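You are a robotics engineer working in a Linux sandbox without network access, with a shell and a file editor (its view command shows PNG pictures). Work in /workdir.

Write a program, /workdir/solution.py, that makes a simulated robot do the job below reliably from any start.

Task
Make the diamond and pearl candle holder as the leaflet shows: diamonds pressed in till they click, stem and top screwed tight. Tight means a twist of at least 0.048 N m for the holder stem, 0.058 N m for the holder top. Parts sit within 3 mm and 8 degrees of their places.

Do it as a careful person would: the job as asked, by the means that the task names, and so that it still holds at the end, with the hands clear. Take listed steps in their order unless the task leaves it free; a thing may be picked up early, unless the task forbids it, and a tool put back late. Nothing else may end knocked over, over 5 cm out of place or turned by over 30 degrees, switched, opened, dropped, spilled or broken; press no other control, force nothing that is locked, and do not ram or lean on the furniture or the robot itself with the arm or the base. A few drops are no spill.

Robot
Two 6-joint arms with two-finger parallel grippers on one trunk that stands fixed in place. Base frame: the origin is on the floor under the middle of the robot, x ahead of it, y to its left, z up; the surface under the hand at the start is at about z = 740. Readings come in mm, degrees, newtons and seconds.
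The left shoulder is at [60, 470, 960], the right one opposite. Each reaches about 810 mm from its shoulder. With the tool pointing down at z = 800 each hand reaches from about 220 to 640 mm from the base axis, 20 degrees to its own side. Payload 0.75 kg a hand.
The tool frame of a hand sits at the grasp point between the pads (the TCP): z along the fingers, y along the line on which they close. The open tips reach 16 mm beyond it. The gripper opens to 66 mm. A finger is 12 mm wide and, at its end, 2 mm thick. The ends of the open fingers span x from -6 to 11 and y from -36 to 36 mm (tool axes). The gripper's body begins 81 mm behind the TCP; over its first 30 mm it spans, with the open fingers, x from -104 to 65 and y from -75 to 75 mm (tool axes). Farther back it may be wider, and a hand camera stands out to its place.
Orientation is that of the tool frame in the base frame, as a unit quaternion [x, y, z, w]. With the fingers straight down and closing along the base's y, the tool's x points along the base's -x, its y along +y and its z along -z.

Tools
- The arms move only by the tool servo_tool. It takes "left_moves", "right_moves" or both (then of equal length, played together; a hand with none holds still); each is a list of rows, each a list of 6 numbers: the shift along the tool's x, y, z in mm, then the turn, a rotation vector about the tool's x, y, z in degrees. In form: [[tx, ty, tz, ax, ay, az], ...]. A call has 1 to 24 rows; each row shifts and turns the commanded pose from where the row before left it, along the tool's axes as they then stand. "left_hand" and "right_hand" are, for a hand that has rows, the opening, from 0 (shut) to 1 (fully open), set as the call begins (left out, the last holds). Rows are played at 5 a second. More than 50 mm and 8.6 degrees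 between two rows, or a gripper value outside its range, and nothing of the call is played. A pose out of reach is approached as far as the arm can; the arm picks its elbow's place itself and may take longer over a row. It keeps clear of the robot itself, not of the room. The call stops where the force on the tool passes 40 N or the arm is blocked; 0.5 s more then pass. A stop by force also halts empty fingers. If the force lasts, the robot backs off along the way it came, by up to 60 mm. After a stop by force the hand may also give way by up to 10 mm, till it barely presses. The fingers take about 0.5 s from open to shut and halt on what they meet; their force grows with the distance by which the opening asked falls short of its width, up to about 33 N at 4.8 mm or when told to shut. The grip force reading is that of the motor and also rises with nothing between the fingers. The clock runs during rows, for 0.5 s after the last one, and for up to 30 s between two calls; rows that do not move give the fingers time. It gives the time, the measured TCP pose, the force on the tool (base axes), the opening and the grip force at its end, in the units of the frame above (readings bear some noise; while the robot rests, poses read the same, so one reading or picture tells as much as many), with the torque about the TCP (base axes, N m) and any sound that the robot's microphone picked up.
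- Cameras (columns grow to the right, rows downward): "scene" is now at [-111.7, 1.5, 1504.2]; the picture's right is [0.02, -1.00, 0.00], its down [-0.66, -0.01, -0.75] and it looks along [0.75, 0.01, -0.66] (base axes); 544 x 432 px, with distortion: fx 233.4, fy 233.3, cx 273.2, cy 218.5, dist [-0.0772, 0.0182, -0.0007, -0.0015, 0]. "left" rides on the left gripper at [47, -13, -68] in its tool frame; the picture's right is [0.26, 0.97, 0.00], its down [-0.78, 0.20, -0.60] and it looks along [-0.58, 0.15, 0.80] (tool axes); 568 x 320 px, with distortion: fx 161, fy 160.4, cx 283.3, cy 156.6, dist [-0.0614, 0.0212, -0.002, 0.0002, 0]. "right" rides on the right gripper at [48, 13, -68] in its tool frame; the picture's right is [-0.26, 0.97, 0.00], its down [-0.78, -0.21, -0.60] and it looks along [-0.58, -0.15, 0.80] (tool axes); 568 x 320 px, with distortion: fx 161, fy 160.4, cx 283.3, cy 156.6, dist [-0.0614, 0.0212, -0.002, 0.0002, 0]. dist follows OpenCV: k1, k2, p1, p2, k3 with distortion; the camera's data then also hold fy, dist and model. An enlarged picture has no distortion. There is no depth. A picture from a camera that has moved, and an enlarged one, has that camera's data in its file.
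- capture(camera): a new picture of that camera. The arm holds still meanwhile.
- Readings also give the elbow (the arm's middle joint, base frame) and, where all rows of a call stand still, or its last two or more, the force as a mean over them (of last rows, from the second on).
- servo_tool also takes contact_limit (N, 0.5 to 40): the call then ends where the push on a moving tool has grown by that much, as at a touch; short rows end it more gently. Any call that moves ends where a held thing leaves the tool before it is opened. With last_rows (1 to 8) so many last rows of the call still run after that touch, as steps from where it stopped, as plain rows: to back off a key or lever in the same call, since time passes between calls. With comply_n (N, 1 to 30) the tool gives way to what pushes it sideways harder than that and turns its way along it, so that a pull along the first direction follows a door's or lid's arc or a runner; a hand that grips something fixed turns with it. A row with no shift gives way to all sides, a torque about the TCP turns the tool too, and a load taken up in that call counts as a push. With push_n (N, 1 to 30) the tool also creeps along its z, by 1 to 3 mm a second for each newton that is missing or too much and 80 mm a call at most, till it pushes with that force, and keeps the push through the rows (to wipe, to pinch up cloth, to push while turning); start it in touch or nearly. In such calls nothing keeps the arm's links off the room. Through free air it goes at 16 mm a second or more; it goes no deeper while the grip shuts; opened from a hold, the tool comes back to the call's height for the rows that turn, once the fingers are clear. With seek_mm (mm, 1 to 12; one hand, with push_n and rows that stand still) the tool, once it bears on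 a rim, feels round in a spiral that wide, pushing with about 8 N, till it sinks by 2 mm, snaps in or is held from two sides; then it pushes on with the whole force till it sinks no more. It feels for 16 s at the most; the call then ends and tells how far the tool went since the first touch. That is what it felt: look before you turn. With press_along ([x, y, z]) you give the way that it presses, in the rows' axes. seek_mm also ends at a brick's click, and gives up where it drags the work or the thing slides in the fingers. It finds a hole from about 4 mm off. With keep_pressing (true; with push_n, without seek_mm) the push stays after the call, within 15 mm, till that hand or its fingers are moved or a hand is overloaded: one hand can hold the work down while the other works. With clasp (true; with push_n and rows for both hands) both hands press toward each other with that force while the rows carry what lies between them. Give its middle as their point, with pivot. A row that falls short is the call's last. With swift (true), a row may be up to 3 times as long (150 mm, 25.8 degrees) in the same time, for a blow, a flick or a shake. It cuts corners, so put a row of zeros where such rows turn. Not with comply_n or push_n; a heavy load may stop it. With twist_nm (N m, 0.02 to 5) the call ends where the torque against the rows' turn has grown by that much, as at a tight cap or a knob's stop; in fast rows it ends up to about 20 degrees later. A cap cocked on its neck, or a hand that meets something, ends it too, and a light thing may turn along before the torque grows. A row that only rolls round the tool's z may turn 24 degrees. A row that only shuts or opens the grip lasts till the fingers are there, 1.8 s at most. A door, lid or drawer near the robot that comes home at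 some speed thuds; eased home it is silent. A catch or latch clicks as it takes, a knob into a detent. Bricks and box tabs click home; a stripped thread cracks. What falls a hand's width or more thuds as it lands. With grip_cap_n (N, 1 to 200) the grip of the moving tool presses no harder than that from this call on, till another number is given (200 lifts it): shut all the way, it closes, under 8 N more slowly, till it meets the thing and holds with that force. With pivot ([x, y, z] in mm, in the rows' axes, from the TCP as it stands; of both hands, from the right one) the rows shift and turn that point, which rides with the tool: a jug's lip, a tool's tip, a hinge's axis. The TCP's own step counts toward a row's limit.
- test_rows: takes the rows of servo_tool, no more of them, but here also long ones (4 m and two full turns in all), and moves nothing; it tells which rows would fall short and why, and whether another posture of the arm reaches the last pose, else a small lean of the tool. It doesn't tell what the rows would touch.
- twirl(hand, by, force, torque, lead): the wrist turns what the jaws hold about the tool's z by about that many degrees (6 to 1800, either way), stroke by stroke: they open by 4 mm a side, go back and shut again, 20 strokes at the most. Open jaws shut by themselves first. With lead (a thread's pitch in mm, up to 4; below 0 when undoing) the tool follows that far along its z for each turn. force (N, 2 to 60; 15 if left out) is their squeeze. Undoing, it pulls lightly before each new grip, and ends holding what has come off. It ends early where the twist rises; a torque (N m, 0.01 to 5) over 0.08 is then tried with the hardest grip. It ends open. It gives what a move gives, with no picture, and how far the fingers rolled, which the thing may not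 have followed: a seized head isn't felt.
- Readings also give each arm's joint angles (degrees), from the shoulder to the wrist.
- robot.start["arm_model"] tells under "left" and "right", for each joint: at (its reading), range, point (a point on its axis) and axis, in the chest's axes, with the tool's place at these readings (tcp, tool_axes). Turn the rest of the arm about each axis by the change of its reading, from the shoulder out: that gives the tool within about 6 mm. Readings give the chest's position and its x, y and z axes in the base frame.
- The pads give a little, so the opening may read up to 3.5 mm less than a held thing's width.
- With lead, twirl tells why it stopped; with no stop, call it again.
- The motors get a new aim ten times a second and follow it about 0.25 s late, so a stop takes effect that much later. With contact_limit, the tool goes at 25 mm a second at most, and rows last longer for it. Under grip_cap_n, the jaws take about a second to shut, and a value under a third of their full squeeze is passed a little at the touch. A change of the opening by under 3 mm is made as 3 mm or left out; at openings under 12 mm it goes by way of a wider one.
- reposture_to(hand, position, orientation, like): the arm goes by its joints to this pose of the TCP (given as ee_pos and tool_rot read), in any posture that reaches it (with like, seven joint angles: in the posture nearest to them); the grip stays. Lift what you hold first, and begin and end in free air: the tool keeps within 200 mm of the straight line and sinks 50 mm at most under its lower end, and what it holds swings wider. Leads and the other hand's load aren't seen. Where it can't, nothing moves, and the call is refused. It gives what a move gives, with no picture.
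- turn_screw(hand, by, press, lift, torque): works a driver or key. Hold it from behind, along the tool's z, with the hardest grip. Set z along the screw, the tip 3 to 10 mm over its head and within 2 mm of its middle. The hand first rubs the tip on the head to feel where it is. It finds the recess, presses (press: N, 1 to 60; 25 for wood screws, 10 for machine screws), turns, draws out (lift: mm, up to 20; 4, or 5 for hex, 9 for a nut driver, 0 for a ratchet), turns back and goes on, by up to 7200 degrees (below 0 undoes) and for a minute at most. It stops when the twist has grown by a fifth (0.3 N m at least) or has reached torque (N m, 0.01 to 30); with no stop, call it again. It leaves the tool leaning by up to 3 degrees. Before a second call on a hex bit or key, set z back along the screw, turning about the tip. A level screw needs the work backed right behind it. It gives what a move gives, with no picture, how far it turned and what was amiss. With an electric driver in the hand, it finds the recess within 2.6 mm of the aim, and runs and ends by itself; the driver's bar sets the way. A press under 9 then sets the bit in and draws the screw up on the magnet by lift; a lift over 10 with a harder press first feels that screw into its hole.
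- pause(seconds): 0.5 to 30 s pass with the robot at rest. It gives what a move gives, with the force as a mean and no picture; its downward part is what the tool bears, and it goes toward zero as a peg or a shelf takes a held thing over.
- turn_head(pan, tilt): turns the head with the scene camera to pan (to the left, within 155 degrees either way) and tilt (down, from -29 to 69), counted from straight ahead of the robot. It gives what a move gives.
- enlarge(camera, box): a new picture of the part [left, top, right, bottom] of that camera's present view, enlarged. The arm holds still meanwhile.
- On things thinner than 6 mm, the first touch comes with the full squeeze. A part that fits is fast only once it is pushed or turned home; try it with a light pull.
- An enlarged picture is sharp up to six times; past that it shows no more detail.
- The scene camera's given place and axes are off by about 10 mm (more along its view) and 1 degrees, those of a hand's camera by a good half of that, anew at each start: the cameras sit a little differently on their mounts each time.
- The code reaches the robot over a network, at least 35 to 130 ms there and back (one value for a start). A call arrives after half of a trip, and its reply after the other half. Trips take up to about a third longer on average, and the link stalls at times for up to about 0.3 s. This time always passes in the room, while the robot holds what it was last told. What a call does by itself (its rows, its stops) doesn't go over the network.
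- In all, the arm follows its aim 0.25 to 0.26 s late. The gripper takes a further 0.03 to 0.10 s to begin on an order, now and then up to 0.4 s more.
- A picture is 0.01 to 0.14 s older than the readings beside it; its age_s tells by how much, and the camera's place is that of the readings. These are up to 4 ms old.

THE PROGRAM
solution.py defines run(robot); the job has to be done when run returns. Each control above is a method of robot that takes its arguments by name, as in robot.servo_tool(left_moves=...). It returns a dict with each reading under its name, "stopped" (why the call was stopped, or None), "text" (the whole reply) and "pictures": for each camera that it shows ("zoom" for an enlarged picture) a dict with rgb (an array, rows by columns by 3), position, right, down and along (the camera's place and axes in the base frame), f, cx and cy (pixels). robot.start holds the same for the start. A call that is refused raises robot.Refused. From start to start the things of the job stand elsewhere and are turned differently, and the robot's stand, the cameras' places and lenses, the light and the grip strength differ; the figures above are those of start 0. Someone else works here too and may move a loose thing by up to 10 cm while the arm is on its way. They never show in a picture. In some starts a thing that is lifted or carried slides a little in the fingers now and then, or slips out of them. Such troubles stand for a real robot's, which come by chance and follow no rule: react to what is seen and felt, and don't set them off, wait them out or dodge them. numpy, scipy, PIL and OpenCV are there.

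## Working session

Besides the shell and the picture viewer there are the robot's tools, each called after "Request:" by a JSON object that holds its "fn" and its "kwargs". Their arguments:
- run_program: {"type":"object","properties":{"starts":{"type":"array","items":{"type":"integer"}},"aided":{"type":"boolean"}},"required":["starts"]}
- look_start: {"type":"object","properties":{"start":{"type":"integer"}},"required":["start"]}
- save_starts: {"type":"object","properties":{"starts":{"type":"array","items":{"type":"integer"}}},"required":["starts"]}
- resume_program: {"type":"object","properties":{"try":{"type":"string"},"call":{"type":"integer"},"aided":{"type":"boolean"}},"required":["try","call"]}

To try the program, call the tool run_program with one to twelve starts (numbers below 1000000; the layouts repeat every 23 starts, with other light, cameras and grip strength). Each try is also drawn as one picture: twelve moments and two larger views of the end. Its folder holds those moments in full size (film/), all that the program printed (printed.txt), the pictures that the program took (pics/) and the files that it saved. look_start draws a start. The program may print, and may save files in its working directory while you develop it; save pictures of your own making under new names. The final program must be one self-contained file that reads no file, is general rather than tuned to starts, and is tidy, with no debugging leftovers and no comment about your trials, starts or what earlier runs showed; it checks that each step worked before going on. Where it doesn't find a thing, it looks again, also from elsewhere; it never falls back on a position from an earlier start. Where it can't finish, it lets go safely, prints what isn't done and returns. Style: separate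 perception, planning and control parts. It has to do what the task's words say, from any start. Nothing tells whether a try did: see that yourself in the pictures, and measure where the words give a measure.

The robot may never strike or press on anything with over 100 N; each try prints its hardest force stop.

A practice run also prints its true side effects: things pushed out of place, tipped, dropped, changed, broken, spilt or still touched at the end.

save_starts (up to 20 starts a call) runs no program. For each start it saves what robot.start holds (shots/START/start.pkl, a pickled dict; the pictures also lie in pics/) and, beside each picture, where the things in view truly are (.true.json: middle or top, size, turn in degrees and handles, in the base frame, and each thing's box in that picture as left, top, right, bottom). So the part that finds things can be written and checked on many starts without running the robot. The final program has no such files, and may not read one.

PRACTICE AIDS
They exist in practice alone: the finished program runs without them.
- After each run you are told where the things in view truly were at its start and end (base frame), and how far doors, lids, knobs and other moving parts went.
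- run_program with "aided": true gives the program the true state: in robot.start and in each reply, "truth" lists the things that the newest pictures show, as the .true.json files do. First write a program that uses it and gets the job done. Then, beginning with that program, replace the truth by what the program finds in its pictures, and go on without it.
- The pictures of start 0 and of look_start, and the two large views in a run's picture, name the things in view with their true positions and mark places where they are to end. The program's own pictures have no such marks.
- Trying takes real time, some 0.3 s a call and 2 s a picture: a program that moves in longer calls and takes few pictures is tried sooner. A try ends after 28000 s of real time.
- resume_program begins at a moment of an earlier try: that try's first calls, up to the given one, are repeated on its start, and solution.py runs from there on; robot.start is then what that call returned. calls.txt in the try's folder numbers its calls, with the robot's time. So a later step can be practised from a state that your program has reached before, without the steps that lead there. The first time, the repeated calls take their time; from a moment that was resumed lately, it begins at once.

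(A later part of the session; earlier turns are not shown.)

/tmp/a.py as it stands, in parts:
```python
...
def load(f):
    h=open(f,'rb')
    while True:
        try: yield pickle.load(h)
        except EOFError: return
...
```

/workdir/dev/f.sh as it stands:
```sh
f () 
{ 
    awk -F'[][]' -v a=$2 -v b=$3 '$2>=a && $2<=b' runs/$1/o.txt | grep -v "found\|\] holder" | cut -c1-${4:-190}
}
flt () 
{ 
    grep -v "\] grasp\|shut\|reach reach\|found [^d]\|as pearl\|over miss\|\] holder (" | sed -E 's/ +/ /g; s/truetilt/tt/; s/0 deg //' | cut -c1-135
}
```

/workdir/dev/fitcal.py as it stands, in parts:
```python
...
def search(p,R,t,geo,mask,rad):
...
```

View /workdir/runs/043_start62/film.png

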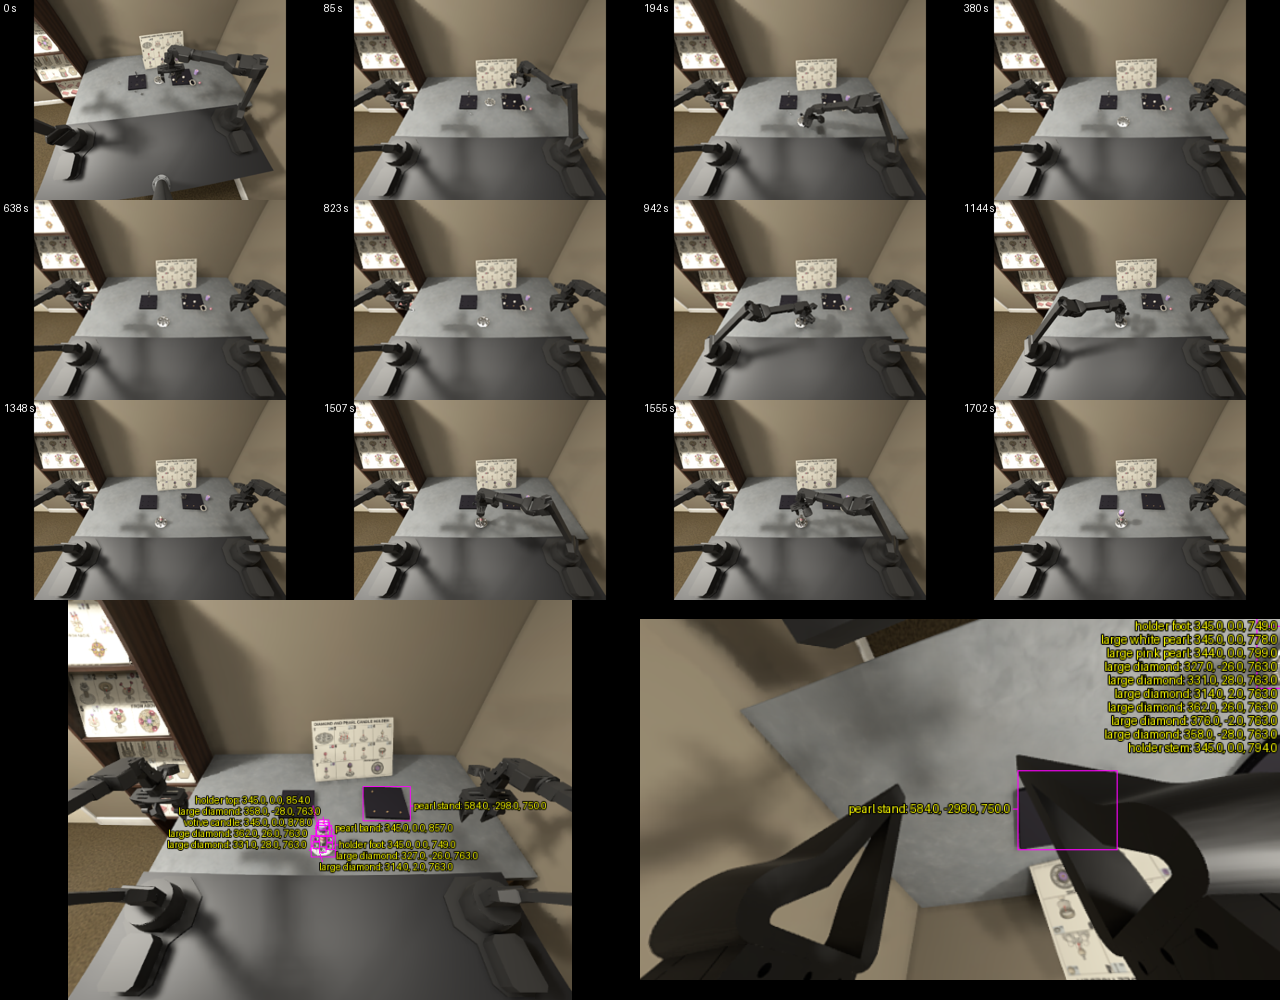

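```bash
cd /workdir; ls runs/043_start62 | head -40; cat dev/devlib.py | head -70; cat src/50_arm.py
```

```text
calls.txt
cases
film
film.png
fits
log.pks
o.txt
pics
printed.txt
solution.py
step01.pkl
step02.pkl
step03.pkl
step04.pkl
step05.pkl
step06.pkl
step07.pkl
step08.pkl
step09.pkl
step10.pkl
step11.pkl
step12.pkl
step13.pkl
import pickle as _pickle, time as _time
np.set_printoptions(precision=2,suppress=True,linewidth=200)
DOWN=np.diag([-1.,1,-1])
def ori(yaw=0,pitch=0,roll=0): return rotation([0,0,yaw])@DOWN@rotation([0,pitch,0])@rotation([roll,0,0])
_out=None
def P(*a):
    global _out
    if _out is None: _out=open('o.txt','w')
    print(*a,file=_out,flush=True)
def trace(*a): P(*a)
def _strip(r):
    r=dict(r); r['pictures']={k:{a:b for a,b in p.items() if a!='rgb'} for k,p in (r.get('pictures') or {}).items()}; return r
class Logged:
    def __init__(s,robot):
        s._r=robot; s.start=robot.start; s.Refused=robot.Refused; s._f=open('log.pks','wb'); s.n=0; s.last=robot.start; s.truth=robot.start.get('truth'); s.time=0
        _pickle.dump(('start',{},_strip(robot.start)),s._f)
    def __getattr__(s,name):
        def call(**kw):
            s.n+=1
            try: r=getattr(s._r,name)(**kw)
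            except s.Refused as e:
                _pickle.dump((name,kw,str(e)),s._f); s._f.flush(); raise
            _pickle.dump((name,kw,_strip(r)),s._f); s._f.flush(); s.last=r; s.time=r.get('time',s.time)
            if r.get('truth') is not None: s.truth=r['truth']
            return r
        return call
# ======================================================================================
# Control: the arms and cameras
# ======================================================================================

STILL = [0.0] * 6


class Link:
    """Makes the robot move, and keeps what its replies have told."""

    def __init__(self, robot):
        self.robot, self.reply = robot, robot.start
        self.clicks = 0  # how many diamonds were heard to snap in, less those that were heard to pop out again
        self.known = set()  # the sides whose commanded pose is known; any stop changes that of both

    def call(self, control, **arguments):
        self.reply = getattr(self.robot, control)(**arguments)
        heard = str(self.reply.get("heard", ""))
        self.clicks = max(self.clicks + heard.count("snap") - heard.count("pop"), 0)
        if self.reply["stopped"]:
            self.known.clear()
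        return self.reply


class Arm:
    """One arm, commanded in true poses: it makes up for its joints' offsets, sag and friction."""

    # How far a joint trails its command, in degrees: with its weight (per N m) and against its travel.
    SAG = np.array([0.0, 0.136, 0.11, 0.6, 0.6, 0.0])
    DRAG = np.array([0.15, 0.17, 0.33, 0.16, 0.18, 0.2])
    DRAG_PER_LOAD = np.array([0.0, 0.077, 0.0, 0.0, 0.0, 0.0])
    GIVE = np.array([0.4, 0.2, 0.17, 0.9, 0.9, 0.0])  # degrees for each N m of a push
    SLACK = np.array([0.06, 0.06, 0.1, 0.15, 0.15, 0.4])  # errors that are not worth a move

    def __init__(self, link, side, calibration):
        self.link, self.side, self.calibration = link, side, calibration
        self.sign = 1 if side == "left" else -1
        self.kinematics = calibration.kinematics[side]
        self.lens = link.robot.start["pictures"][side]
        self.held = self.command = self.order = None

    @property
    def read_joints(self):
        return np.array(self.link.reply[self.side + "_joint angles"])[Kinematics.JOINTS]

    @property
    def gap(self):
        return self.link.reply[self.side + "_finger_gap"]

    @property
    def pose(self):
        return self.calibration.true_pose(self.side, read_pose(self.link.reply, self.side), self.read_joints)

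    @property
    def joints(self):
        rough = self.read_joints + self.calibration.joint_errors(self.side, self.read_joints)
        fine = self.kinematics.solve(self.pose, rough)
        return fine if fine is not None and np.abs(fine - rough).max() < 0.5 else rough

    def lead(self, q, way):
        """How far the command has to lie beyond q for the joints to come to rest there, travelling that way."""
        loads = self.kinematics.loads(q)
        return way * (self.DRAG + self.DRAG_PER_LOAD * np.abs(loads)) - self.SAG * loads

    def rows_for(self, order):
        """Rows that command some true joint angles."""
        self.order = order
        return self.rows_to(self.kinematics.forward(order - self.calibration.joint_errors(self.side, order)))

    def rows_to(self, target):
        """Rows that take the commanded pose to `target`, rounded as the robot rounds them."""
        step = difference(target, self.command)
        rows = []
        for left in range(math.ceil(max(np.linalg.norm(step[3:]) / 48, np.linalg.norm(step[:3]) / 8.2, 1)), 0, -1):
            move = inverse(self.command) @ blend(self.command, target, 1 / left)
            row = np.round(np.r_[move[:3, 3], rotation_vector(move[:3, :3])], 1)
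            self.command = self.command @ pose(rotation(row[3:]), row[:3])
            rows.append(row.tolist())
        return rows

    def play(self, rows, gap=None, **options):
        """Plays rows, in as many calls as it takes, until one is stopped."""
        if gap is not None:
            options[self.side + "_hand"] = float(np.clip(gap / OPENING, 0, 1))
        for i in range(0, len(rows), 24):
            if self.link.call("servo_tool", **{self.side + "_moves": rows[i:i + 24]}, **options)["stopped"]:
                break
        return self.link.reply

    def follow(self, path, gap=None, **options):
        """Goes through joint angles, one row each, and comes to rest."""
        self.synchronise()
        start = self.joints
        path = np.array([start] + list(path))
        moving = np.abs(path - start).max(0) > self.SLACK
        before, rows, way = self.order, [], np.sign(path[-1] - start)
        for last, q in zip(path, path[1:]):
            way = np.where(np.abs(q - last) > 0.08, np.sign(q - last), way)
            rows += self.rows_for(np.where(moving, q + self.lead(q, way), before))
        return self.play(rows + [STILL], gap, **options)

    def solve(self, poses):
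        """Joint angles for some poses in a row, as far as they are in reach."""
        path = [self.joints]
        for T in poses:
            if (q := self.kinematics.solve(T, path[-1])) is None:
                break
            path.append(q)
        return path[1:]

    def move(self, target, step=7.0):
        """Goes straight to a pose, by up to `step` mm a row."""
        start = self.pose
        way = difference(target, start)
        count = math.ceil(max(np.linalg.norm(way[3:]) / step, np.linalg.norm(way[:3]) / min(step, 6), 1))
        return self.follow(self.solve(blend(start, target, k / count) for k in range(1, count + 1)))

    def rise(self, height):
        return self.move(shifted(self.pose, Z * height))

    def miss(self, target, point):
        """How far a point that rides with the tool is from where it would be at some pose."""
        return transform(self.pose, point) - transform(target, point)

    def aim(self, target, point, tolerance, back=Z, tries=4):
        """Comes onto a pose from `back`, and again while a point of the tool lands too far to one side."""
        for attempt in range(tries):
            if attempt or np.linalg.norm(self.miss(target, point)) > 13:
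                reply = self.move(shifted(target, back * 8))
                if reply["stopped"]:
                    break
            reply = self.move(target, 4.6)
            if reply["stopped"] or np.linalg.norm(np.cross(self.miss(target, point), back)) < tolerance:
                break
        return reply

    def turn_about(self, point, angle, step, **options):
        """Rolls the tool about a line along its z axis, keeping up its push. Returns the reply and the turn made."""
        start, ahead, before = self.pose @ pose(position=point), self.order - self.joints, self.read_joints[5]
        turns = np.linspace(0, angle, math.ceil(abs(angle) / step) + 1)[1:]
        path = self.solve(start @ pose(rotation(Z * turn)) @ pose(position=-point) for turn in turns)
        reply = self.play([row for q in path for row in self.rows_for(q + ahead)], **options)
        return reply, abs(self.read_joints[5] - before)

    def press(self, force, point=(0, 0, 0), rows=6, rest=2, **options):
        """Leans straight down with a point of the tool, harder by about that many newtons."""
        self.synchronise()
        before = self.order
        extra = self.GIVE * self.kinematics.torques(self.joints, -Z * force, transform(self.pose, point))
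        ramp = [row for k in range(1, rows + 1) for row in self.rows_for(before + extra * k / rows)]
        return self.play(ramp + [STILL] * rest, **options)

    def ease(self):
        """Stops leaning on anything."""
        if self.side in self.link.known:
            self.play(self.rows_for(self.joints + self.lead(self.joints, np.zeros(6))))
        self.synchronise()

    def synchronise(self):
        """Commands the pose at which the arm stands, if it is not known what has been commanded."""
        if self.side not in self.link.known:
            q = self.joints
            self.order = q + self.lead(q, np.zeros(6))
            self.command = self.kinematics.forward(self.order - self.calibration.joint_errors(self.side, q))
            self.link.known.add(self.side)
            self.link.call("reposture_to", hand=self.side, position=self.command[:3, 3].tolist(),
                           orientation=Rotation.from_matrix(self.command[:3, :3]).as_quat().tolist())

    def set_gap(self, gap, rows=4, **options):
        return self.play([STILL] * rows, gap, **options)

    def holds(self):
        return self.held is not None and self.gap > 3.0

    def spheres(self, gap):
        """Spheres that stand for the hand at some opening, and for what it holds."""
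        hand = hand_spheres(self.side, round(gap))
        return hand if self.held is None else np.vstack([hand, self.held.spheres()])

    def view(self, picture):
        tool = np.array(self.link.reply[self.side + "_ee_pos"])
        return self.calibration.place(View(picture, self.side, tool, self.read_joints, self.gap))

    def outlook(self, T):
        """The whole view, without its picture, that the camera has at some tool pose."""
        whole = View(self.lens, self.side, gap=self.gap)
        whole.T, whole.hand = T @ self.calibration.mount(self.side), T
        return whole

    def zoom(self, points):
        """An enlarged picture that holds some points."""
        reply = self.link.robot.enlarge(camera=self.side, box=zoom_box(self.outlook(self.pose), points))
        return self.view(reply["pictures"]["zoom"])


def zoom_box(view, points):
    """The box of a whole picture, of the same proportions, to enlarge so as to see some points."""
    pixels = view.project(points)
    low, high, size = pixels.min(0), pixels.max(0), np.array([view.width, view.height], float)
    extent = size * np.clip(((high - low) / size).max(), 1 / 6.5, 0.6)
    corner = np.clip((low + high - extent) / 2, 0, size - extent)
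    return [int(round(c)) for c in (*corner, *(corner + extent))]
```

View /workdir/runs/043_start62/fits/0503_map.jpg

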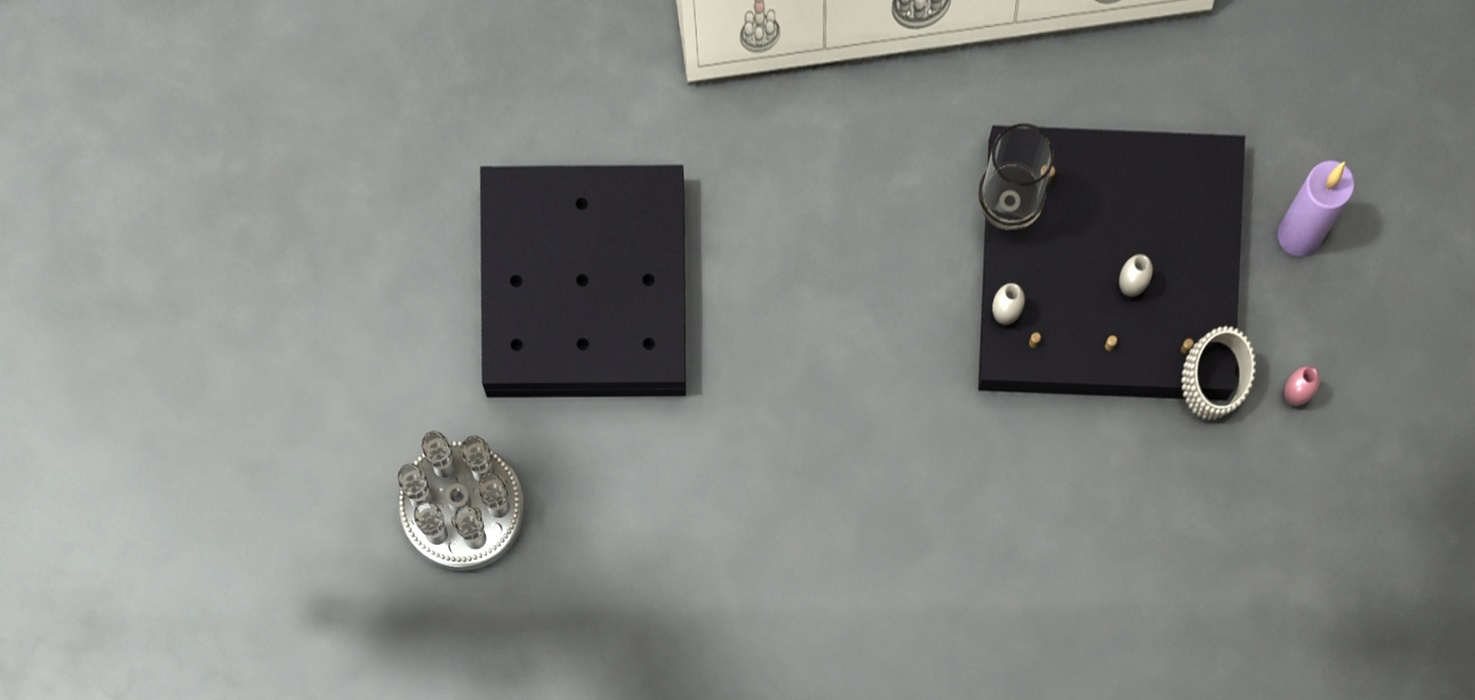

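```bash
cd /workdir; cat > dev/t56.py <<'E'
import pickle,sys,numpy as np
np.set_printoptions(precision=1,suppress=True,linewidth=200)
run,a,b,side=sys.argv[1],int(sys.argv[2]),int(sys.argv[3]),sys.argv[4]
f=open(f'runs/{run}/log.pks','rb'); n=-1
while n<b:
    try: name,kw,r=pickle.load(f)
    except EOFError: break
    n+=1
    if n<a: continue
    if isinstance(r,str): print(n,name,r); continue
    if name in('capture','enlarge'):
        print(n,name,[(t['name'][7:],t['centre'],t['tilt']) for t in r.get('truth') or [] if t['name'] in('holder foot','holder stem')]); continue
    print(n,name[:5],r[side+'_ee_pos'],'F',r[side+'_force'],'gap',r[side+'_finger_gap'],r.get('heard',''),r['stopped'] or '')
E
python3 dev/t56.py 043_start62 451 497 left; cat dev/t46.py; grep -n "FOOT\b\|STEM\b\|THREADS\|HOVER" src/22_parts.py src/45_grasps.py src/35_closeups.py | head -50
```

```text
451 enlarge [('foot', [352.0, -16.0, 749.0], 0), ('stem', [346.0, 142.0, 817.0], 4)]
452 servo [352.5, -9.2, 847.3] F [-2.8, 2.6, 2.6] gap 6.6  
453 enlarge [('foot', [352.0, -16.0, 749.0], 0), ('stem', [353.0, -15.0, 815.0], 4)]
454 servo [349.1, -7.6, 835.1] F [1.1, -1.1, 3.8] gap 6.6  
455 servo [349.5, -8.9, 834.1] F [0.1, 2.6, 7.6] gap 6.6  
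456 servo [352.6, -5.9, 829.8] F [3.9, -1.9, 10.6] gap 7.0  
457 servo [350.4, -4.6, 831.2] F [2.7, -3.6, -10.0] gap 6.6  
458 servo [350.3, -9.5, 830.3] F [-7.5, 7.1, 0.7] gap 6.8  
459 servo [350.0, -7.6, 831.3] F [-0.3, -3.2, -10.8] gap 6.8  
460 servo [354.4, -6.2, 832.0] F [6.0, -7.7, -8.9] gap 6.6  
461 servo [353.6, -4.5, 831.6] F [0.5, -1.6, -11.2] gap 6.6  
462 servo [356.4, -7.4, 831.5] F [-6.6, 8.4, 1.0] gap 6.6  
463 servo [355.3, -6.8, 831.7] F [6.1, -8.9, -11.1] gap 6.6  
464 servo [356.3, -6.7, 831.5] F [7.6, -8.7, -4.1] gap 6.8  
465 servo [356.9, -7.9, 830.7] F [-0.1, 1.2, 5.4] gap 6.8  
466 servo [358.8, -7.7, 829.5] F [-0.6, 2.7, 10.3] gap 7.0  
467 servo [356.2, -6.4, 831.1] F [0.8, -1.6, -11.0] gap 6.6  
468 servo [355.4, -6.4, 831.6] F [7.4, -9.4, -4.3] gap 6.6  
469 servo [353.6, -4.7, 832.1] F [2.6, -4.5, -10.8] gap 6.6  
470 servo [356.1, -6.3, 831.6] F [-5.2, 6.4, 2.5] gap 6.8  
471 servo [357.8, -6.9, 830.5] F [0.8, -0.3, 6.3] gap 6.8  
472 servo [359.6, -6.2, 829.5] F [0.1, -1.0, 10.3] gap 7.0  
473 servo [358.1, -4.5, 830.4] F [1.2, -1.1, -8.6] gap 6.8  
474 servo [357.4, -5.3, 831.4] F [1.0, 2.0, -6.3] gap 6.8  
475 servo [354.6, -4.5, 832.5] F [1.6, -1.6, -10.3] gap 6.6  
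476 servo [355.2, -8.1, 831.6] F [-4.7, 6.6, 1.5] gap 6.6  
477 servo [353.8, -6.2, 831.8] F [6.4, -7.9, -11.0] gap 6.6  
478 servo [353.5, -8.3, 831.7] F [3.2, -4.4, -5.3] gap 6.6  
479 servo [356.0, -8.9, 830.2] F [-5.3, 7.6, 5.4] gap 7.0  
480 servo [357.2, -9.4, 829.4] F [-0.7, 1.6, 10.2] gap 7.0  
481 servo [354.6, -7.7, 830.6] F [1.5, -2.2, -9.7] gap 6.8  
482 servo [351.0, -4.9, 832.6] F [1.5, -3.3, -13.7] gap 6.6  
483 pause [350.8, -5.0, 833.9] F [2.3, -3.8, -11.8] gap 6.6  
484 repos [350.5, -4.4, 833.2] F [1.9, -3.2, -3.5] gap 6.6  
485 servo [390.4, 225.6, 845.5] F [-0.8, -0.2, -1.3] gap 6.6  
486 servo [402.0, 227.2, 833.3] F [4.4, 2.2, 15.6] gap 6.6  
487 servo [407.2, 225.1, 829.9] F [6.8, -0.2, 19.1] gap 6.8  
488 servo [396.5, 220.3, 828.3] F [6.3, -2.0, 11.0] gap 6.6  
489 servo [396.8, 219.3, 828.1] F [-4.1, 3.5, 22.8] gap 6.6  
490 servo [395.4, 220.2, 827.9] F [7.0, -4.6, 13.2] gap 6.6  
491 servo [397.5, 219.2, 827.3] F [4.1, -2.2, 22.1] gap 6.6  
492 servo [389.8, 226.4, 843.0] F [0.3, -1.7, -5.8] gap 6.6  
493 repos [389.8, 226.1, 843.3] F [5.1, -2.4, -1.1] gap 6.6  
494 servo [295.3, 468.4, 986.6] F [6.9, -0.1, 0.5] gap 6.6  
495 capture [('foot', [397.0, 220.0, 749.0], 0), ('stem', [301.0, 469.0, 957.0], 16)]
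496 enlarge [('foot', [397.0, 220.0, 749.0], 0), ('stem', [301.0, 469.0, 957.0], 16)]
497 enlarge [('foot', [397.0, 220.0, 749.0], 0), ('stem', [301.0, 469.0, 957.0], 16)]
import glob,re,sys
import numpy as np
for f in sorted(glob.glob('/workdir/runs/'+sys.argv[1]+'/o.txt')):
    step=None; held=hold=None; seq=[]; out=[]
    for l in open(f):
        m=re.search(r'=== STEP \d+ (.*?) t ',l)
        if m: step=m.group(1)
        if step!=sys.argv[2]: continue
        e=re.search(r'err \[([^\]]*)\]',l); e=np.array(e.group(1).split(),float) if e else None
        if '  held' in l: held=e; ht=re.search(r'tilt (\d+)',l).group(1),re.search(r'truetilt (\d+)',l) and re.search(r'truetilt (\d+)',l).group(1); hs=float(re.search(r'sup ([\d.]+)',l).group(1)); best=0; seq=[]
        elif re.search(r'\]   holder',l) and not seq and held is not None:
            s=float(re.search(r'sup ([\d.]+)',l).group(1))
            if s>best: best=s; hold=e
        elif ' in miss' in l or ' down miss' in l:
            v=np.array(re.search(r'miss \[([^\]]*)\]',l).group(1).split(),float); seq.append(('d' if 'down' in l else '')+'%.1f'%v[2])
        if (' down miss' in l or 'does not go' in l) and held is not None and hold is not None:
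            print(f.split('/')[-2],'rel',(hold-held).round(1),'sup %.2f %.2f'%(hs,best),'tilt',*ht,'|',' '.join(seq)); seq=[]
src/22_parts.py:57:        if self is FOOT:
src/22_parts.py:70:FOOT = Kind(
src/22_parts.py:85:STEM = Kind(
src/22_parts.py:170:        (STEM, 54.2, 17.5, 3.8),
src/22_parts.py:194:THREADS = {
src/22_parts.py:195:    STEM: Thread(np.array([PAD_MIDDLE, 0, 21]), np.array([4.0, 0, -17.5]), 16.6, 24, 200, 12, 0.07),
src/22_parts.py:256:        self.mounted[seat] = seat.proud if seat.kind in THREADS else 0.0
src/45_grasps.py:6:HOVER = 14.0  # how far over the holder a part waits while the holder is measured
src/45_grasps.py:53:    return cheapest(options, lambda way: stroke_cost(arm, way[1], Z * (way[0].entry + HOVER), gap, solids))
src/45_grasps.py:117:    local, place = THREADS[STEM].tightening, scene.place(seat)
src/45_grasps.py:291:    crowded = np.maximum(FOOT.radius + 25 - scene.room(sites + Z * 5, [scene.foot]), 0)
src/45_grasps.py:300:        room = solid.distance(routes.reshape(-1, 3) + Z * 5).reshape(reach.shape) - FOOT.radius
src/45_grasps.py:318:        kind, lift, depth = (DIAMOND, 0.8, 9) if seat in scene.mounted else (FOOT, -12, 12.5)
src/35_closeups.py:106:    if kind in (DIAMOND, STEM) and np.linalg.norm((holes - matches[0][:3, 3])[:, :2], axis=1).min() < 4:
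src/35_closeups.py:174:    shape = Group([Part(FOOT, np.eye(4))] + parts, [other.moved(inverse(T)) for other in others])
```

```bash
cd /workdir; python3 dev/t46.py 'runs/04[0123]_*' 'holder stem' 2>&1 | cut -c1-170 | head -60; cat src/35_closeups.py
```

```text
# ======================================================================================
# Perception: exact poses, from the hands' cameras
# ======================================================================================

SURE = 0.4  # share of an outline that has to lie on edges for a part to count as seen
CLEAR = 0.6  # with that share there is no need to look for a better fit


def edge_maps(views, point, cell):
    return [EdgeMap(view, min(1 / (cell * view.scale(point)), 1.0)) for view in views]


def grid(span, step):
    return np.arange(-round(span / step), round(span / step) + 1) * step


def directions(step):
    """Unit vectors all round, about that many degrees apart."""
    return [heading(azimuth, tilt) for tilt in np.arange(0, 180.1, step)
            for azimuth in np.linspace(0, 360, 1 + int(360 * heading(0, tilt)[0] / step), False)]


def spins(kind):
    """Turns about its own axis after which a part looks different."""
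    return [pose(rotation(Z * spin)) for spin in ((0, 9, 18, 27) if kind is DIAMOND else (0,))]


def blocked(eye, points, solids):
    """Which points some solids hide."""
    length = np.linalg.norm(eye - points, axis=1)
    rays, hidden = (eye - points) / length[:, None], np.zeros(len(points), bool)
    for solid in solids:
        size = math.hypot(solid.half[0], solid.half[2]) + solid.padding + 1
        offset = solid.T[:3, 3] - points
        along = (offset * rays).sum(1)
        near = np.nonzero((offset**2).sum(1) - along**2 < size**2)[0]
        steps = np.clip(along[near, None] + grid(size, 2.5), 0.5, length[near, None])
        samples = points[near, None] + rays[near, None] * steps[..., None]
        hidden[near] |= (solid.distance(samples.reshape(-1, 3)).reshape(steps.shape) < 1.0).any(1)
    return hidden


@dataclass
class Group:
    """The shape of some parts that are joined, as far as they and other parts leave it in sight."""

    parts: list
    others: list
    quiet: float = 0.0

    def contour(self, view, T):
        eye, pieces = transform(inverse(T), view.eye), []
        for part in self.parts:
            contour = part.kind.shape.contour(view, T @ part.T)
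            contour.points = transform(part.T, contour.points)
            screens = [solid for other in self.parts + self.others if other is not part for solid in other.solids()]
            pieces.append(contour.where(~blocked(eye, contour.points, screens)))
        return Contour(*map(np.concatenate, zip(*[vars(piece).values() for piece in pieces])))


def edge_evidence(view, points, tangents):
    """For points of a curve, how much speaks for a sharp edge along it; below zero where there is none."""
    pixels, scale = view.project(points), view.scale(points[0, 0])
    along = unit(view.project(points + 0.1 * tangents) - pixels)
    normals = np.dstack([along[..., 1], -along[..., 0]])
    inner, *on, outer = (edge_strength(view, pixels + normals * scale * offset, normals, 0)
                         for offset in (-0.9, *grid(0.4, 0.2), 0.9))
    return saturate(np.maximum(np.max(on, 0) - np.minimum(inner, outer), 0)) - 0.27


def bored(views, centre, expected=None):
    """The pose of a pearl with that centre that best explains the rims of its hole and the flats in its outline."""
    axes, rim = np.array([axis for axis in directions(3) if axis[2] > -0.03]), WHITE_PEARL.shape.rims[0]
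    first = unit(np.cross(axes, (1, 0.3, 0.1)))[:, None]
    second, ring = np.cross(axes[:, None], first), circle(1, 0, 30)[..., None]
    outward, onward = ring[:, 0] * first + ring[:, 1] * second, ring[:, 0] * second - ring[:, 1] * first
    scores = np.zeros(len(axes)) if expected is None else -9 * np.arccos(np.minimum(np.abs(axes @ expected), 1))
    for view in views:
        toward = unit(view.eye - centre)
        limb = circle(11.95, 1.2, 62) @ turn_onto(Z, toward).T
        cut_off = np.abs(axes @ limb.T) > rim.height
        scores -= cut_off @ edge_evidence(view, centre + limb[None], unit(np.cross(toward, limb)))[0]
        for face in (1, -1):
            points = centre + face * rim.height * axes[:, None] + rim.radius * outward
            sight = unit(view.eye - points)
            facing, front = (sight * unit(points - centre)).sum(2), face * (sight * axes[:, None]).sum(2) > 0
            well_inside, on_outline = front & (facing > 0.25), front == (facing < 0)
            scores += (edge_evidence(view, points, onward) * (well_inside | on_outline)).sum(1)
    return axis_pose(centre, axes[scores.argmax()])


def measure_part(views, part, scene, span=21.0):
    """The fit of a part that is only roughly placed, from views in different directions."""
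    kind, cell = part.kind, float(np.clip(part.kind.radius / 30, 0.55, 1.0))
    shifts = box(grid(span, cell * 1.3), grid(span, cell * 1.3), grid(18, 1.0))
    places = part.position + shifts
    solids = [stand.solid(T) for stand, T in scene.stands.items()]
    solids += [solid for other in scene.holder() for solid in other.solids() if kind.ball]
    room = np.min([places[:, 2] - TABLE] + [solid.distance(places) for solid in solids], axis=0)
    shifts = shifts[room >= min(min(map(kind.height, kind.rests)), 10, room.max()) - 4]
    poses = [pose(R, part.position) for R in kind.orientations(max(4.2, kind.radius / 7))]
    matches = [T for _, _, T in match_shape(edge_maps(views, part.position, cell), kind.shape, poses, shifts)]
    by_tilt = {round(T[2, 2], 2): T for T in reversed(matches)}
    starts, turning = [*by_tilt.values(), *matches[1:3]], 10.0
    holes = transform(scene.stands[DIAMOND_STAND], STAND_HOLES)
    if kind in (DIAMOND, STEM) and np.linalg.norm((holes - matches[0][:3, 3])[:, :2], axis=1).min() < 4:
        starts, turning = [by_tilt[1.0]], 0.3
    doubt, reaches = (turning, turning, 10, 3, 3, 3), np.array([3, 2, 1.3, 1]) * cell
    fit = best(fit_shape(views, kind.shape, T @ spin, doubt, reaches) for T in starts for spin in spins(kind))
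    for _ in range(2 * (kind in PEARLS)):
        fit = fit_shape(views, kind.shape, bored(views, fit.T[:3, 3]), (3, 3, 3, 1, 1, 1), reaches[1:])
    return fit


def recognise(views, part):
    """The kind of a part that has been fitted; the small round ones may be taken for each other."""
    if part.kind is DIAMOND:
        ball = Shape(WHITE_PEARL.shape.solids)
        pearl = fit_shape(views, ball, pose(position=part.position), LOOSE, (2, 1.3, 0.8, 0.55))
        trace("  as pearl", round(pearl.support, 2))
        if pearl.support < 0.75:
            return DIAMOND
    elif not part.kind.ball:
        return part.kind
    red, green, _ = np.median(views[0].rgb[silhouette(views[0], part.outline(-3))], axis=0)
    return PINK_PEARL if red > 1.28 * green else WHITE_PEARL


def confirm_part(view, part, others=(), spread=(1.5, 1.5, 0.5)):
    """The fit of a part that is expected at a certain pose, give or take so many millimetres."""
    shape = Group([Part(part.kind, np.eye(4))], [other.moved(inverse(part.T)) for other in others])
    shifts = box(*[grid(2.5 * along, 0.6) for along in spread])
    T = match_shape(edge_maps([view], part.position, 0.6), shape, [part.T], shifts)[0][2]
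    doubt = (1, 1, 8, *spread)
    return best(fit_shape([view], shape, T @ spin, doubt, (1.5, 1, 0.7), prior=part.T @ spin)
                for spin in spins(part.kind))


def measure_held(view, held):
    """The fit, in the tool's frame, of a part between the fingers, which may have slid or swung there."""
    kind, pads, R = held.kind, pose(position=(PAD_MIDDLE, 0, 9)), view.hand[:3, :3]
    expected = view.hand @ held.T
    edges = edge_maps([view], expected[:3, 3], 0.6)

    def swung(angles):
        return [view.hand @ pads @ pose(rotation(Y * angle)) @ inverse(pads) @ held.T for angle in angles]

    def fitted(T, slide=2.5, reaches=(2, 1.3, 0.9, 0.6, 0.5), prior=None):
        sideways, doubt = 8.0 if kind.ball else 2.0, np.zeros((6, 6))
        doubt[:3, :3] = R @ np.diag([sideways, 6.0, sideways]) ** 2 @ R.T + 64 * np.outer(T[:3, 2], T[:3, 2])
        doubt[3:, 3:] = R @ np.diag([slide, 0.6 if kind.ball else 1.0, slide]) ** 2 @ R.T
        prior = T if prior is None else prior
        return best(fit_shape([view], kind.shape, T @ spin, doubt, reaches, prior=prior @ spin) for spin in spins(kind))

    shifts = np.vstack([unit([1, 0, 0.55]) * slide + Y * side for slide in grid(8, 0.5) for side in grid(1, 0.5)])
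    matches = match_shape(edges, kind.shape, swung(grid(18, 3)), shifts @ R.T)
    start = max(matches, key=lambda m: m[0] - 0.005 * abs(m[0]) * angle_between(m[2][:3, 2], expected[:3, 2]))[2]
    fit = best([fitted(start), fitted(expected)])
    if fit.support < CLEAR and kind not in PEARLS:
        anyhow = [axis_pose(fit.T[:3, 3], axis) for axis in directions(13)] if kind.ball else swung(grid(90, 4))
        others = [fitted(match[2]) for match in match_shape(edges, kind.shape, anyhow, shifts @ R.T)[:5]]
        fit = best([fit] + [other for other in others if other.merit > fit.merit + 15])
    if kind in PEARLS:
        fit = fitted(bored([view], fit.T[:3, 3], expected[:3, 2]), 1.0, (0.9, 0.6, 0.5))
    unslid = pose(fit.T[:3, :3], expected[:3, 3])  # one picture tells little about depth, and most parts stay put
    steady = best(fitted(T, 0.6, prior=unslid) for T in (unslid, fit.T))
    fit = fit if fit.merit > steady.merit + 15 else steady
    return replace(fit, T=inverse(view.hand) @ fit.T)


def measure_holder(view, T, fittings, others=(), span=8.0, turn=3.0):
    """The fit of the foot with all that is mounted on it; it may have moved and turned by up to so much."""
    parts = [Part(SET_DIAMOND, part.T) if part.kind is DIAMOND else part for part in fittings]
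    shape = Group([Part(FOOT, np.eye(4))] + parts, [other.moved(inverse(T)) for other in others])
    levels, doubt = ((0,), (0.01, 0.01, 3, 3, 3, 0.8)) if view.hand is None else ((-3, 0, 3), (0.3, 0.3, 3, 3, 3, 1.5))
    poses = [flattened(T) @ pose(rotation(Z * angle), Z * level) for angle in grid(turn, 3) for level in levels]
    shifts = box(grid(span, 0.8), grid(span, 0.8), (0,))
    starts = [match[2] for match in match_shape(edge_maps([view], T[:3, 3], 0.8), shape, poses, shifts)[:3]]
    return best(fit_shape([view], shape, start, doubt, (3, 2, 1.4, 1, 0.7, 0.7)) for start in starts + [flattened(T)])
```

```bash
cd /workdir; python3 dev/t46.py '04[0123]_*' 'holder stem' 2>&1 | cut -c1-150; cat > dev/t57.py <<'E'
# rise after each funnel press that is not followed by 'down'
import pickle,sys,glob,re,numpy as np
out=[]
for d in sorted(glob.glob('runs/'+sys.argv[1])):
    try: L=open(d+'/o.txt').read().split('\n')
    except: continue
    want=[];step=None
    for i,l in enumerate(L):
        m=re.search(r'=== STEP \d+ (.*?) t ',l)
        if m: step=m.group(1)
        if ' funnel miss' in l and ' down miss' not in L[i+1] and step in('holder stem','holder top'): want.append((int(l[1:l.index(']')]),step))
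    R=[];f=open(d+'/log.pks','rb')
    while True:
        try: R.append(pickle.load(f))
        except Exception: break
    for n,step in want:
        try:
            side='left' if 'left_moves' in R[n][1] else 'right'
            out.append((round(R[n+1][2][side+'_ee_pos'][2]-R[n][2][side+'_ee_pos'][2],1),R[n+1][2][side+'_force'][2],step,d[5:],n))
        except Exception as e: pass
out.sort(); print(len(out))
for o in out[:22]+out[-3:]: print(o)
E
python3 dev/t57.py '04[0123]_*'
```

```text
040_start23 rel [-0.1  0.   2.6] sup 0.84 0.72 tilt 0 0 | -2.9 -4.9 d-0.9
040_start25 rel [ 0.3 -0.6  0.7] sup 0.91 0.65 tilt 1 1 | -0.5 -3.9 d0.1
040_start26 rel [1.6 1.6 0.5] sup 0.54 0.52 tilt 42 41 | 0.1 -4.1 d-0.2
040_start27 rel [-0.4 -0.7  2.4] sup 0.52 0.39 tilt 40 44 | -0.9 -0.5 -0.5 -0.4 -1.1 -5.5 d-3.4
040_start28 rel [-1.  -0.4 -2.8] sup 0.62 0.68 tilt 1 0 | 3.3 -3.9 d0.1
040_start29 rel [-1.  -0.6  0. ] sup 0.81 0.71 tilt 0 0 | -0.1 -3.9 d0.1
040_start30 rel [-2.4  0.3  0. ] sup 0.79 0.72 tilt 1 2 | -0.5 -3.5 d-0.0
040_start31 rel [0.7 0.9 2.5] sup 0.87 0.69 tilt 0 0 | -2.3 -4.2 d-0.3
041_start1 rel [ 1.5 -0.3  0.2] sup 0.82 0.76 tilt 0 0 | 0.2 -1.7 d-0.0
041_start13 rel [ 2.  -0.2 -1.1] sup 0.64 0.54 tilt 1 1 | -0.0 -1.5 d-0.1
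041_start2 rel [-0.7  0.5 -0.3] sup 0.85 0.66 tilt 0 0 | 0.3 -0.5 d-0.1
041_start23 rel [-0.7 -0.5 -0.6] sup 0.83 0.71 tilt 1 0 | -0.3 -2.9 d0.2
041_start24 rel [1.2 0.9 0.8] sup 0.64 0.45 tilt 42 42 | 0.1 -0.9 d-0.0
041_start27 rel [ 0.  -0.3  1.3] sup 0.55 0.42 tilt 41 43 | -0.1 -0.8 d-0.1
041_start29 rel [-1.1 -0.2  2.8] sup 0.86 0.63 tilt 1 0 | -1.5 -3.4 d0.2
041_start3 rel [ 0.1  0.5 -1.1] sup 0.66 0.44 tilt 40 39 | -0.2 -1.7 d-0.1
042_start32 rel [-0.7 -0.1  0.7] sup 0.76 0.71 tilt 0 0 | -0.9 -2.0 d0.3
042_start33 rel [ 0.5 -0.2 -0.2] sup 0.78 0.65 tilt 0 0 | -0.1 -2.4 d-0.0
042_start35 rel [-0.8 -0.2  1. ] sup 0.82 0.70 tilt 0 0 | -1.9 -2.8 d-0.2
042_start36 rel [0.2 0.8 0.5] sup 0.77 0.75 tilt 1 0 | -1.2 -1.5 d-0.4
042_start37 rel [ 0.2  0.3 -0.4] sup 0.84 0.60 tilt 1 1 | -0.1 -2.3 d0.1
042_start38 rel [0.8 0.3 0.6] sup 0.85 0.64 tilt 0 0 | -0.4 -2.2 d0.1
042_start39 rel [ 0.2  0.8 -1.9] sup 0.71 0.52 tilt 6 5 | -0.4 -1.1 d0.0
042_start40 rel [-1.7  0.6 -0.7] sup 0.81 0.70 tilt 1 0 | -0.8 -1.5 d0.1
042_start41 rel [-0.8 -0.3 -0.1] sup 0.83 0.75 tilt 1 0 | -0.2 -0.8 d-0.0
042_start42 rel [-1.9  0.4 -0.2] sup 0.68 0.49 tilt 0 0 | 0.1 -1.5 d0.0
042_start50 rel [ 0.9 -0.6 -0.1] sup 0.81 0.69 tilt 0 0 | 0.3 -3.9 d-0.2
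043_start51 rel [ 1.3 -0.1  1.5] sup 0.81 0.74 tilt 1 1 | -0.8 -1.9 d-0.1
043_start52 rel [-0.7 -1.3 -0.7] sup 0.64 0.51 tilt 1 0 | 0.6 -1.5 d-0.1
043_start53 rel [-2.6 -1.1 -0.3] sup 0.72 0.53 tilt 1 0 | 0.1 -3.0 d0.1
043_start54 rel [0.5 0.8 1.5] sup 0.83 0.61 tilt 0 0 | -2.0 -0.1 d1.5
043_start57 rel [ 0.2 -0.6 -0.4] sup 0.68 0.69 tilt 0 0 | 0.1 -1.7 d0.1
043_start58 rel [-0.5  1.  -0.1] sup 0.59 0.57 tilt 0 0 | 0.4 -1.1 d-0.2
043_start60 rel [ 1.  -0.6 -0.7] sup 0.72 0.60 tilt 0 0 | 0.4 0.0 -0.2 -0.2
043_start60 rel [ 0.4 -1.   1.4] sup 0.66 0.66 tilt 5 5 | -0.8 -2.3 d0.1
043_start62 rel [ 1.1  0.1 -1.9] sup 0.78 0.79 tilt 2 1 | 2.5 -0.1 -0.2 -0.3
043_start62 rel [ 3.6  2.2 -3.7] sup 0.68 0.79 tilt 3 4 | 1.7 0.9 0.7 0.4
043_start62 rel [ 1.3  0.  -0.9] sup 0.73 0.73 tilt 1 1 | -0.8 -3.6 d0.2
66
(0.9, -8.6, 'holder stem', '043_start62', 472)
(1.2, -9.7, 'holder stem', '043_start62', 480)
(1.4, -10.0, 'holder stem', '043_start62', 456)
(1.6, -11.0, 'holder stem', '043_start62', 466)
(5.9, -6.1, 'holder top', '042_start39', 663)
(6.0, -5.8, 'holder top', '042_start40', 696)
(6.0, -5.7, 'holder stem', '043_start60', 427)
(6.1, -6.1, 'holder top', '043_start58', 628)
(6.1, -4.6, 'holder top', '041_start23', 750)
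(6.2, -6.4, 'holder top', '042_start35', 638)
(6.4, -6.7, 'holder stem', '041_start1', 393)
(6.5, -5.4, 'holder stem', '043_start60', 409)
(6.5, -5.1, 'holder stem', '043_start60', 451)
(6.6, -4.9, 'holder stem', '043_start62', 428)
(6.7, -7.1, 'holder stem', '041_start3', 400)
(6.7, -6.2, 'holder stem', '043_start62', 416)
(6.7, -5.7, 'holder stem', '042_start50', 430)
(6.7, -4.6, 'holder top', '041_start2', 625)
(6.8, -6.4, 'holder stem', '043_start62', 424)
(6.8, -5.8, 'holder stem', '041_start13', 434)
(6.8, -5.6, 'holder top', '042_start41', 690)
(6.9, -6.9, 'holder stem', '043_start62', 434)
(9.2, -4.8, 'holder top', '041_start29', 685)
(9.2, -4.7, 'holder top', '041_start24', 860)
(9.5, -4.2, 'holder top', '042_start36', 671)
```

```bash
cd /workdir; . dev/f.sh; echo 53; f 043_start53 765 857 | sed -E 's/ +/ /g; s/truetilt/tt/' | cut -c1-150; python3 dev/t56.py 043_start53 786 797 right | cut -c1-170; echo 62;  f 043_start62 140 200 | sed -E 's/ +/ /g; s/truetilt/tt/' | cut -c1-150;  python3 dev/t56.py 043_start62 153 162 left | cut -c1-170
```

```text
53
[765] in miss [ 0.1 0.2 -6. ] F [1.8, 3.0, 4.2] gap 55.5 
[766] down miss [0.2 0.4 0.7] F [1.3, 2.9, 2.7] gap 55.5 
[771] holder sup 0.49 n 1325 at [346.7 -2.6 743.3] tilt 1 moved [-0.7 -0. 0.9] 0 deg err [ 0.7 -1.7 3.3] tt 0 yawerr -0
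[772] sits sup 0.77 n 98 at [347.8 -2.2 861.8] tilt 0 moved [0.2 0.9 1.5] 0 deg err [ 1.8 -1.2 4.8] tt 0
[772] === STEP 13 candle t 1505 cpu 305 wall 2120
[786] inspect candle sup 0.74 n 537 at [ 449.6 -393.3 756.6] tilt 88 moved [-0.9 -0.9 -1.7] 1 deg err [-4.3 -4.9 -1.2] tt 90
[786] grasp plan_grasp right 170.6 [30. 58. 17. -0. 20. 49.]
[788] confirm sup 0.82 n 334 at [ 450.1 -392.5 757.1] tilt 92 moved [0.5 0.8 0.5] 4 deg err [-3.8 -4.1 -1.2] tt 90
[790] reach reaching for the candle [-0.75 0.57 -0.91] None
[791] shut 34.8
[793] TROUBLE moving the right arm: stopped in row 4 (right hand): the held thing left the tool; the commanded pose is now the measured one 
[810] inspect candle sup 0.76 n 513 at [ 336.9 -382.2 757.2] tilt 92 moved [-1.4 -0. -0.4] 1 deg err [-4.6 -2.9 -1.1] tt 90
[810] grasp plan_grasp right 174.8 [ 30. 62. -11. 0. 19. 49.]
[812] confirm sup 0.80 n 333 at [ 336.4 -380.8 757.7] tilt 91 moved [-0.5 1.4 0.5] 2 deg err [-5. -1.5 -0.4] tt 90
[814] reach reaching for the candle [-0.08 0.11 -0.5 ] None
[815] shut 34.8
[818] held sup 0.77 n 268 at [ 337.9 -388.9 809.6] tilt 72 moved [ 0.2 0.5 -0.5] 4 deg err [-4.4 -1.9 0.9] tt 73
[821] reach putting the candle down [-0.92 0.71 1.87] None
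[828] inspect candle sup 0.79 n 662 at [ 358.3 -200.4 761.7] tilt 1 moved [-0.8 -1.2 -2.4] 7 deg err [-1.6 -1.6 2.3] tt 0
[828] grasp plan_grasp right 9.4 [ 0. 1. 4. -0. 28. 49.]
[830] confirm sup 0.75 n 336 at [ 358. -201.2 760.9] tilt 1 moved [-0.2 -0.7 -0.8] 1 deg err [-1.9 -2.3 1.5] tt 0
[832] reach reaching for the candle [-0.84 -1.45 -0.88] None
[833] shut 34.8
[836] held sup 0.73 n 281 at [449.4 -62.4 808.3] tilt 0 moved [ 0.2 0.2 -0.3] 1 deg err [ 0.3 -4.5 1.9] tt 1
[838] holder sup 0.46 n 598 at [347.5 -2.7 736.9] tilt 1 moved [-2.4 2.4 -3.1] 1 deg err [ 1.4 -1.7 -3.1] tt 0 yawerr 0
[846] over miss [ 1.9 -1.2 4.3] F [7.0, 12.5, 3.0] gap 34.8 
[847] in miss [ 5.7 -3.6 -6.2] F [2.3, 0.0, 5.3] gap 34.8 
[848] down miss [1.2 1.2 6.6] F [2.1, 4.7, 12.0] gap 34.8 
[854] holder sup 0.51 n 1362 at [347.5 -3.1 743.5] tilt 1 moved [ 0. -0.3 6.6] 1 deg err [ 1.6 -2.1 3.5] tt 0 yawerr 0
[855] sits sup 0.69 n 222 at [349.5 -1.6 874.2] tilt 1 moved [0.8 1.7 0.9] 1 deg err [ 3.6 -3.7 3.8] tt 0
[857] END t 1658 cpu 339 wall 2320 left 0 unheard 0
786 enlarge [('foot', [346.0, -1.0, 749.0], 0), ('stem', [346.0, -1.0, 794.0], 0)]
787 servo [449.0, -415.4, 796.4] F [0.9, 0.0, 2.5] gap 50.7  
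788 enlarge [('foot', [346.0, -1.0, 749.0], 0), ('stem', [346.0, -1.0, 794.0], 0)]
789 servo [448.1, -412.3, 770.0] F [-6.5, -0.5, 3.6] gap 50.7  
790 servo [449.0, -413.2, 761.7] F [-6.6, 1.1, 3.2] gap 50.7  
791 servo [451.0, -414.1, 761.6] F [-6.7, 1.5, 3.4] gap 34.8  
792 servo [449.1, -413.9, 795.6] F [5.3, -0.3, -6.1] gap 34.8  
793 servo [348.8, -422.3, 814.1] F [-1.8, -0.1, 1.7] gap 13.7  stopped in row 4 (right hand): the held thing left the tool; the commanded pose is now the measured one
794 pause [348.9, -422.3, 814.2] F [-1.0, -0.4, 0.6] gap 0.0  
795 repos [348.9, -422.2, 814.2] F [3.1, -1.1, -0.3] gap 0.0  
796 servo [294.2, -470.9, 988.9] F [0.1, -0.5, -5.0] gap 0.0  
797 servo [294.1, -470.6, 989.9] F [1.5, 0.1, -3.7] gap 65.9  
62
[150] inspect diamond sup 0.68 n 386 at [456.9 134.2 750.9] tilt 143 moved [ 0.1 0.6 -0.1] 0 deg err [-3.5 2. -0.2] tt 143
[150] as pearl 0.31
[150] grasp plan_grasp left 198.1 [ 31. 113. 4. -0. 11. 28.]
[152] confirm sup 0.78 n 200 at [457.2 134. 750.5] tilt 142 moved [ 0.3 -0.2 -0.4] 1 deg err [-3.2 1.8 -0.7] tt 143
[154] reach reaching for the diamond [-0.39 0.05 -0.54] None
[155] shut 20.2
[158] held sup 0.79 n 147 at [418.8 141.9 792. ] tilt 142 moved [ 0.1 0.1 -0.1] 1 deg err [-2.5 1.7 -1.1] tt 143
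[159] TROUBLE moving the left arm: stopped in row 4 (left hand): the held thing left the tool; the commanded pose is now the measured one 
[177] onholder diamond sup 0.36 n 400 at [364.8 13.7 761.9] tilt 65 moved [0. 0. 0.] 0 deg err [-2.9 54. -2.6] tt 0
[183] inspect diamond sup 0.59 n 426 at [459.7 193.4 749.9] tilt 63 moved [ 1.5 0.1 -1.2] 122 deg err [-3.1 2.1 -0.8] tt 63
[183] as pearl 0.31
[183] grasp plan_grasp left 38.5 [30. 33. 4. 0. 11. 34.]
[185] confirm sup 0.84 n 212 at [459.6 193.5 750.8] tilt 63 moved [-0.1 0. 0.9] 1 deg err [-3.3 2.1 0.2] tt 63
[187] reach reaching for the diamond [-0.91 0.77 -0.16] None
[188] shut 20.6
[192] held sup 0.67 n 162 at [414.7 -51.4 792. ] tilt 15 moved [ 0.8 -0.2 -0.1] 1 deg err [-3.3 2.5 -1.4] tt 15
[194] holder sup 0.57 n 538 at [348.9 -13.4 738.5] tilt 0 moved [-0.2 1.8 -1.5] 0 deg err [-3.1 2.5 -1.5] tt 0 yawerr 1
[196] over miss [-0.6 0. 0.2] F [1.2, -1.5, 2.9] gap 20.1 
[197] in miss [ 0.5 0.2 -5.7] F [-4.8, 4.5, 3.8] gap 20.1 
[198] press 15 [-6.4, 8.0, 18.3] [ 0.12 -0.14 -1.97] 1
[199] press 6 [-7.7, 8.1, 22.9] [ 0.27 -0.17 -2.09] 1
[200] press 6 [-4.0, 5.6, 29.4] [-0.14 -0.03 -3.18] 2
[200] down miss [ 0.3 0.1 -2.2] F [-4.0, 5.6, 29.4] gap 20.1 
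153 servo [460.8, 146.0, 766.8] F [-4.7, 3.9, 3.6] gap 27.5  
154 servo [461.6, 145.7, 758.7] F [-5.9, 2.6, 3.8] gap 27.5  
155 servo [462.2, 145.5, 758.9] F [-6.6, 4.3, 2.7] gap 20.2  
156 servo [459.1, 145.7, 791.6] F [8.0, -4.6, -6.7] gap 20.2  
157 servo [423.6, 153.1, 800.2] F [8.0, -4.0, -5.3] gap 20.2  
158 enlarge [('foot', [352.0, -16.0, 749.0], 0), ('stem', [625.0, 120.0, 793.0], 0)]
159 servo [421.5, 162.7, 796.0] F [-0.6, 0.8, 0.0] gap 0.0  stopped in row 4 (left hand): the held thing left the tool; the commanded pose is now the measured one
160 pause [421.5, 162.7, 796.1] F [-0.2, 0.6, 0.4] gap 0.0  
161 repos [421.5, 163.2, 795.8] F [-1.1, -0.7, -0.9] gap 0.0  
162 servo [294.2, 468.1, 987.2] F [7.9, -0.8, 1.0] gap 0.0  
```

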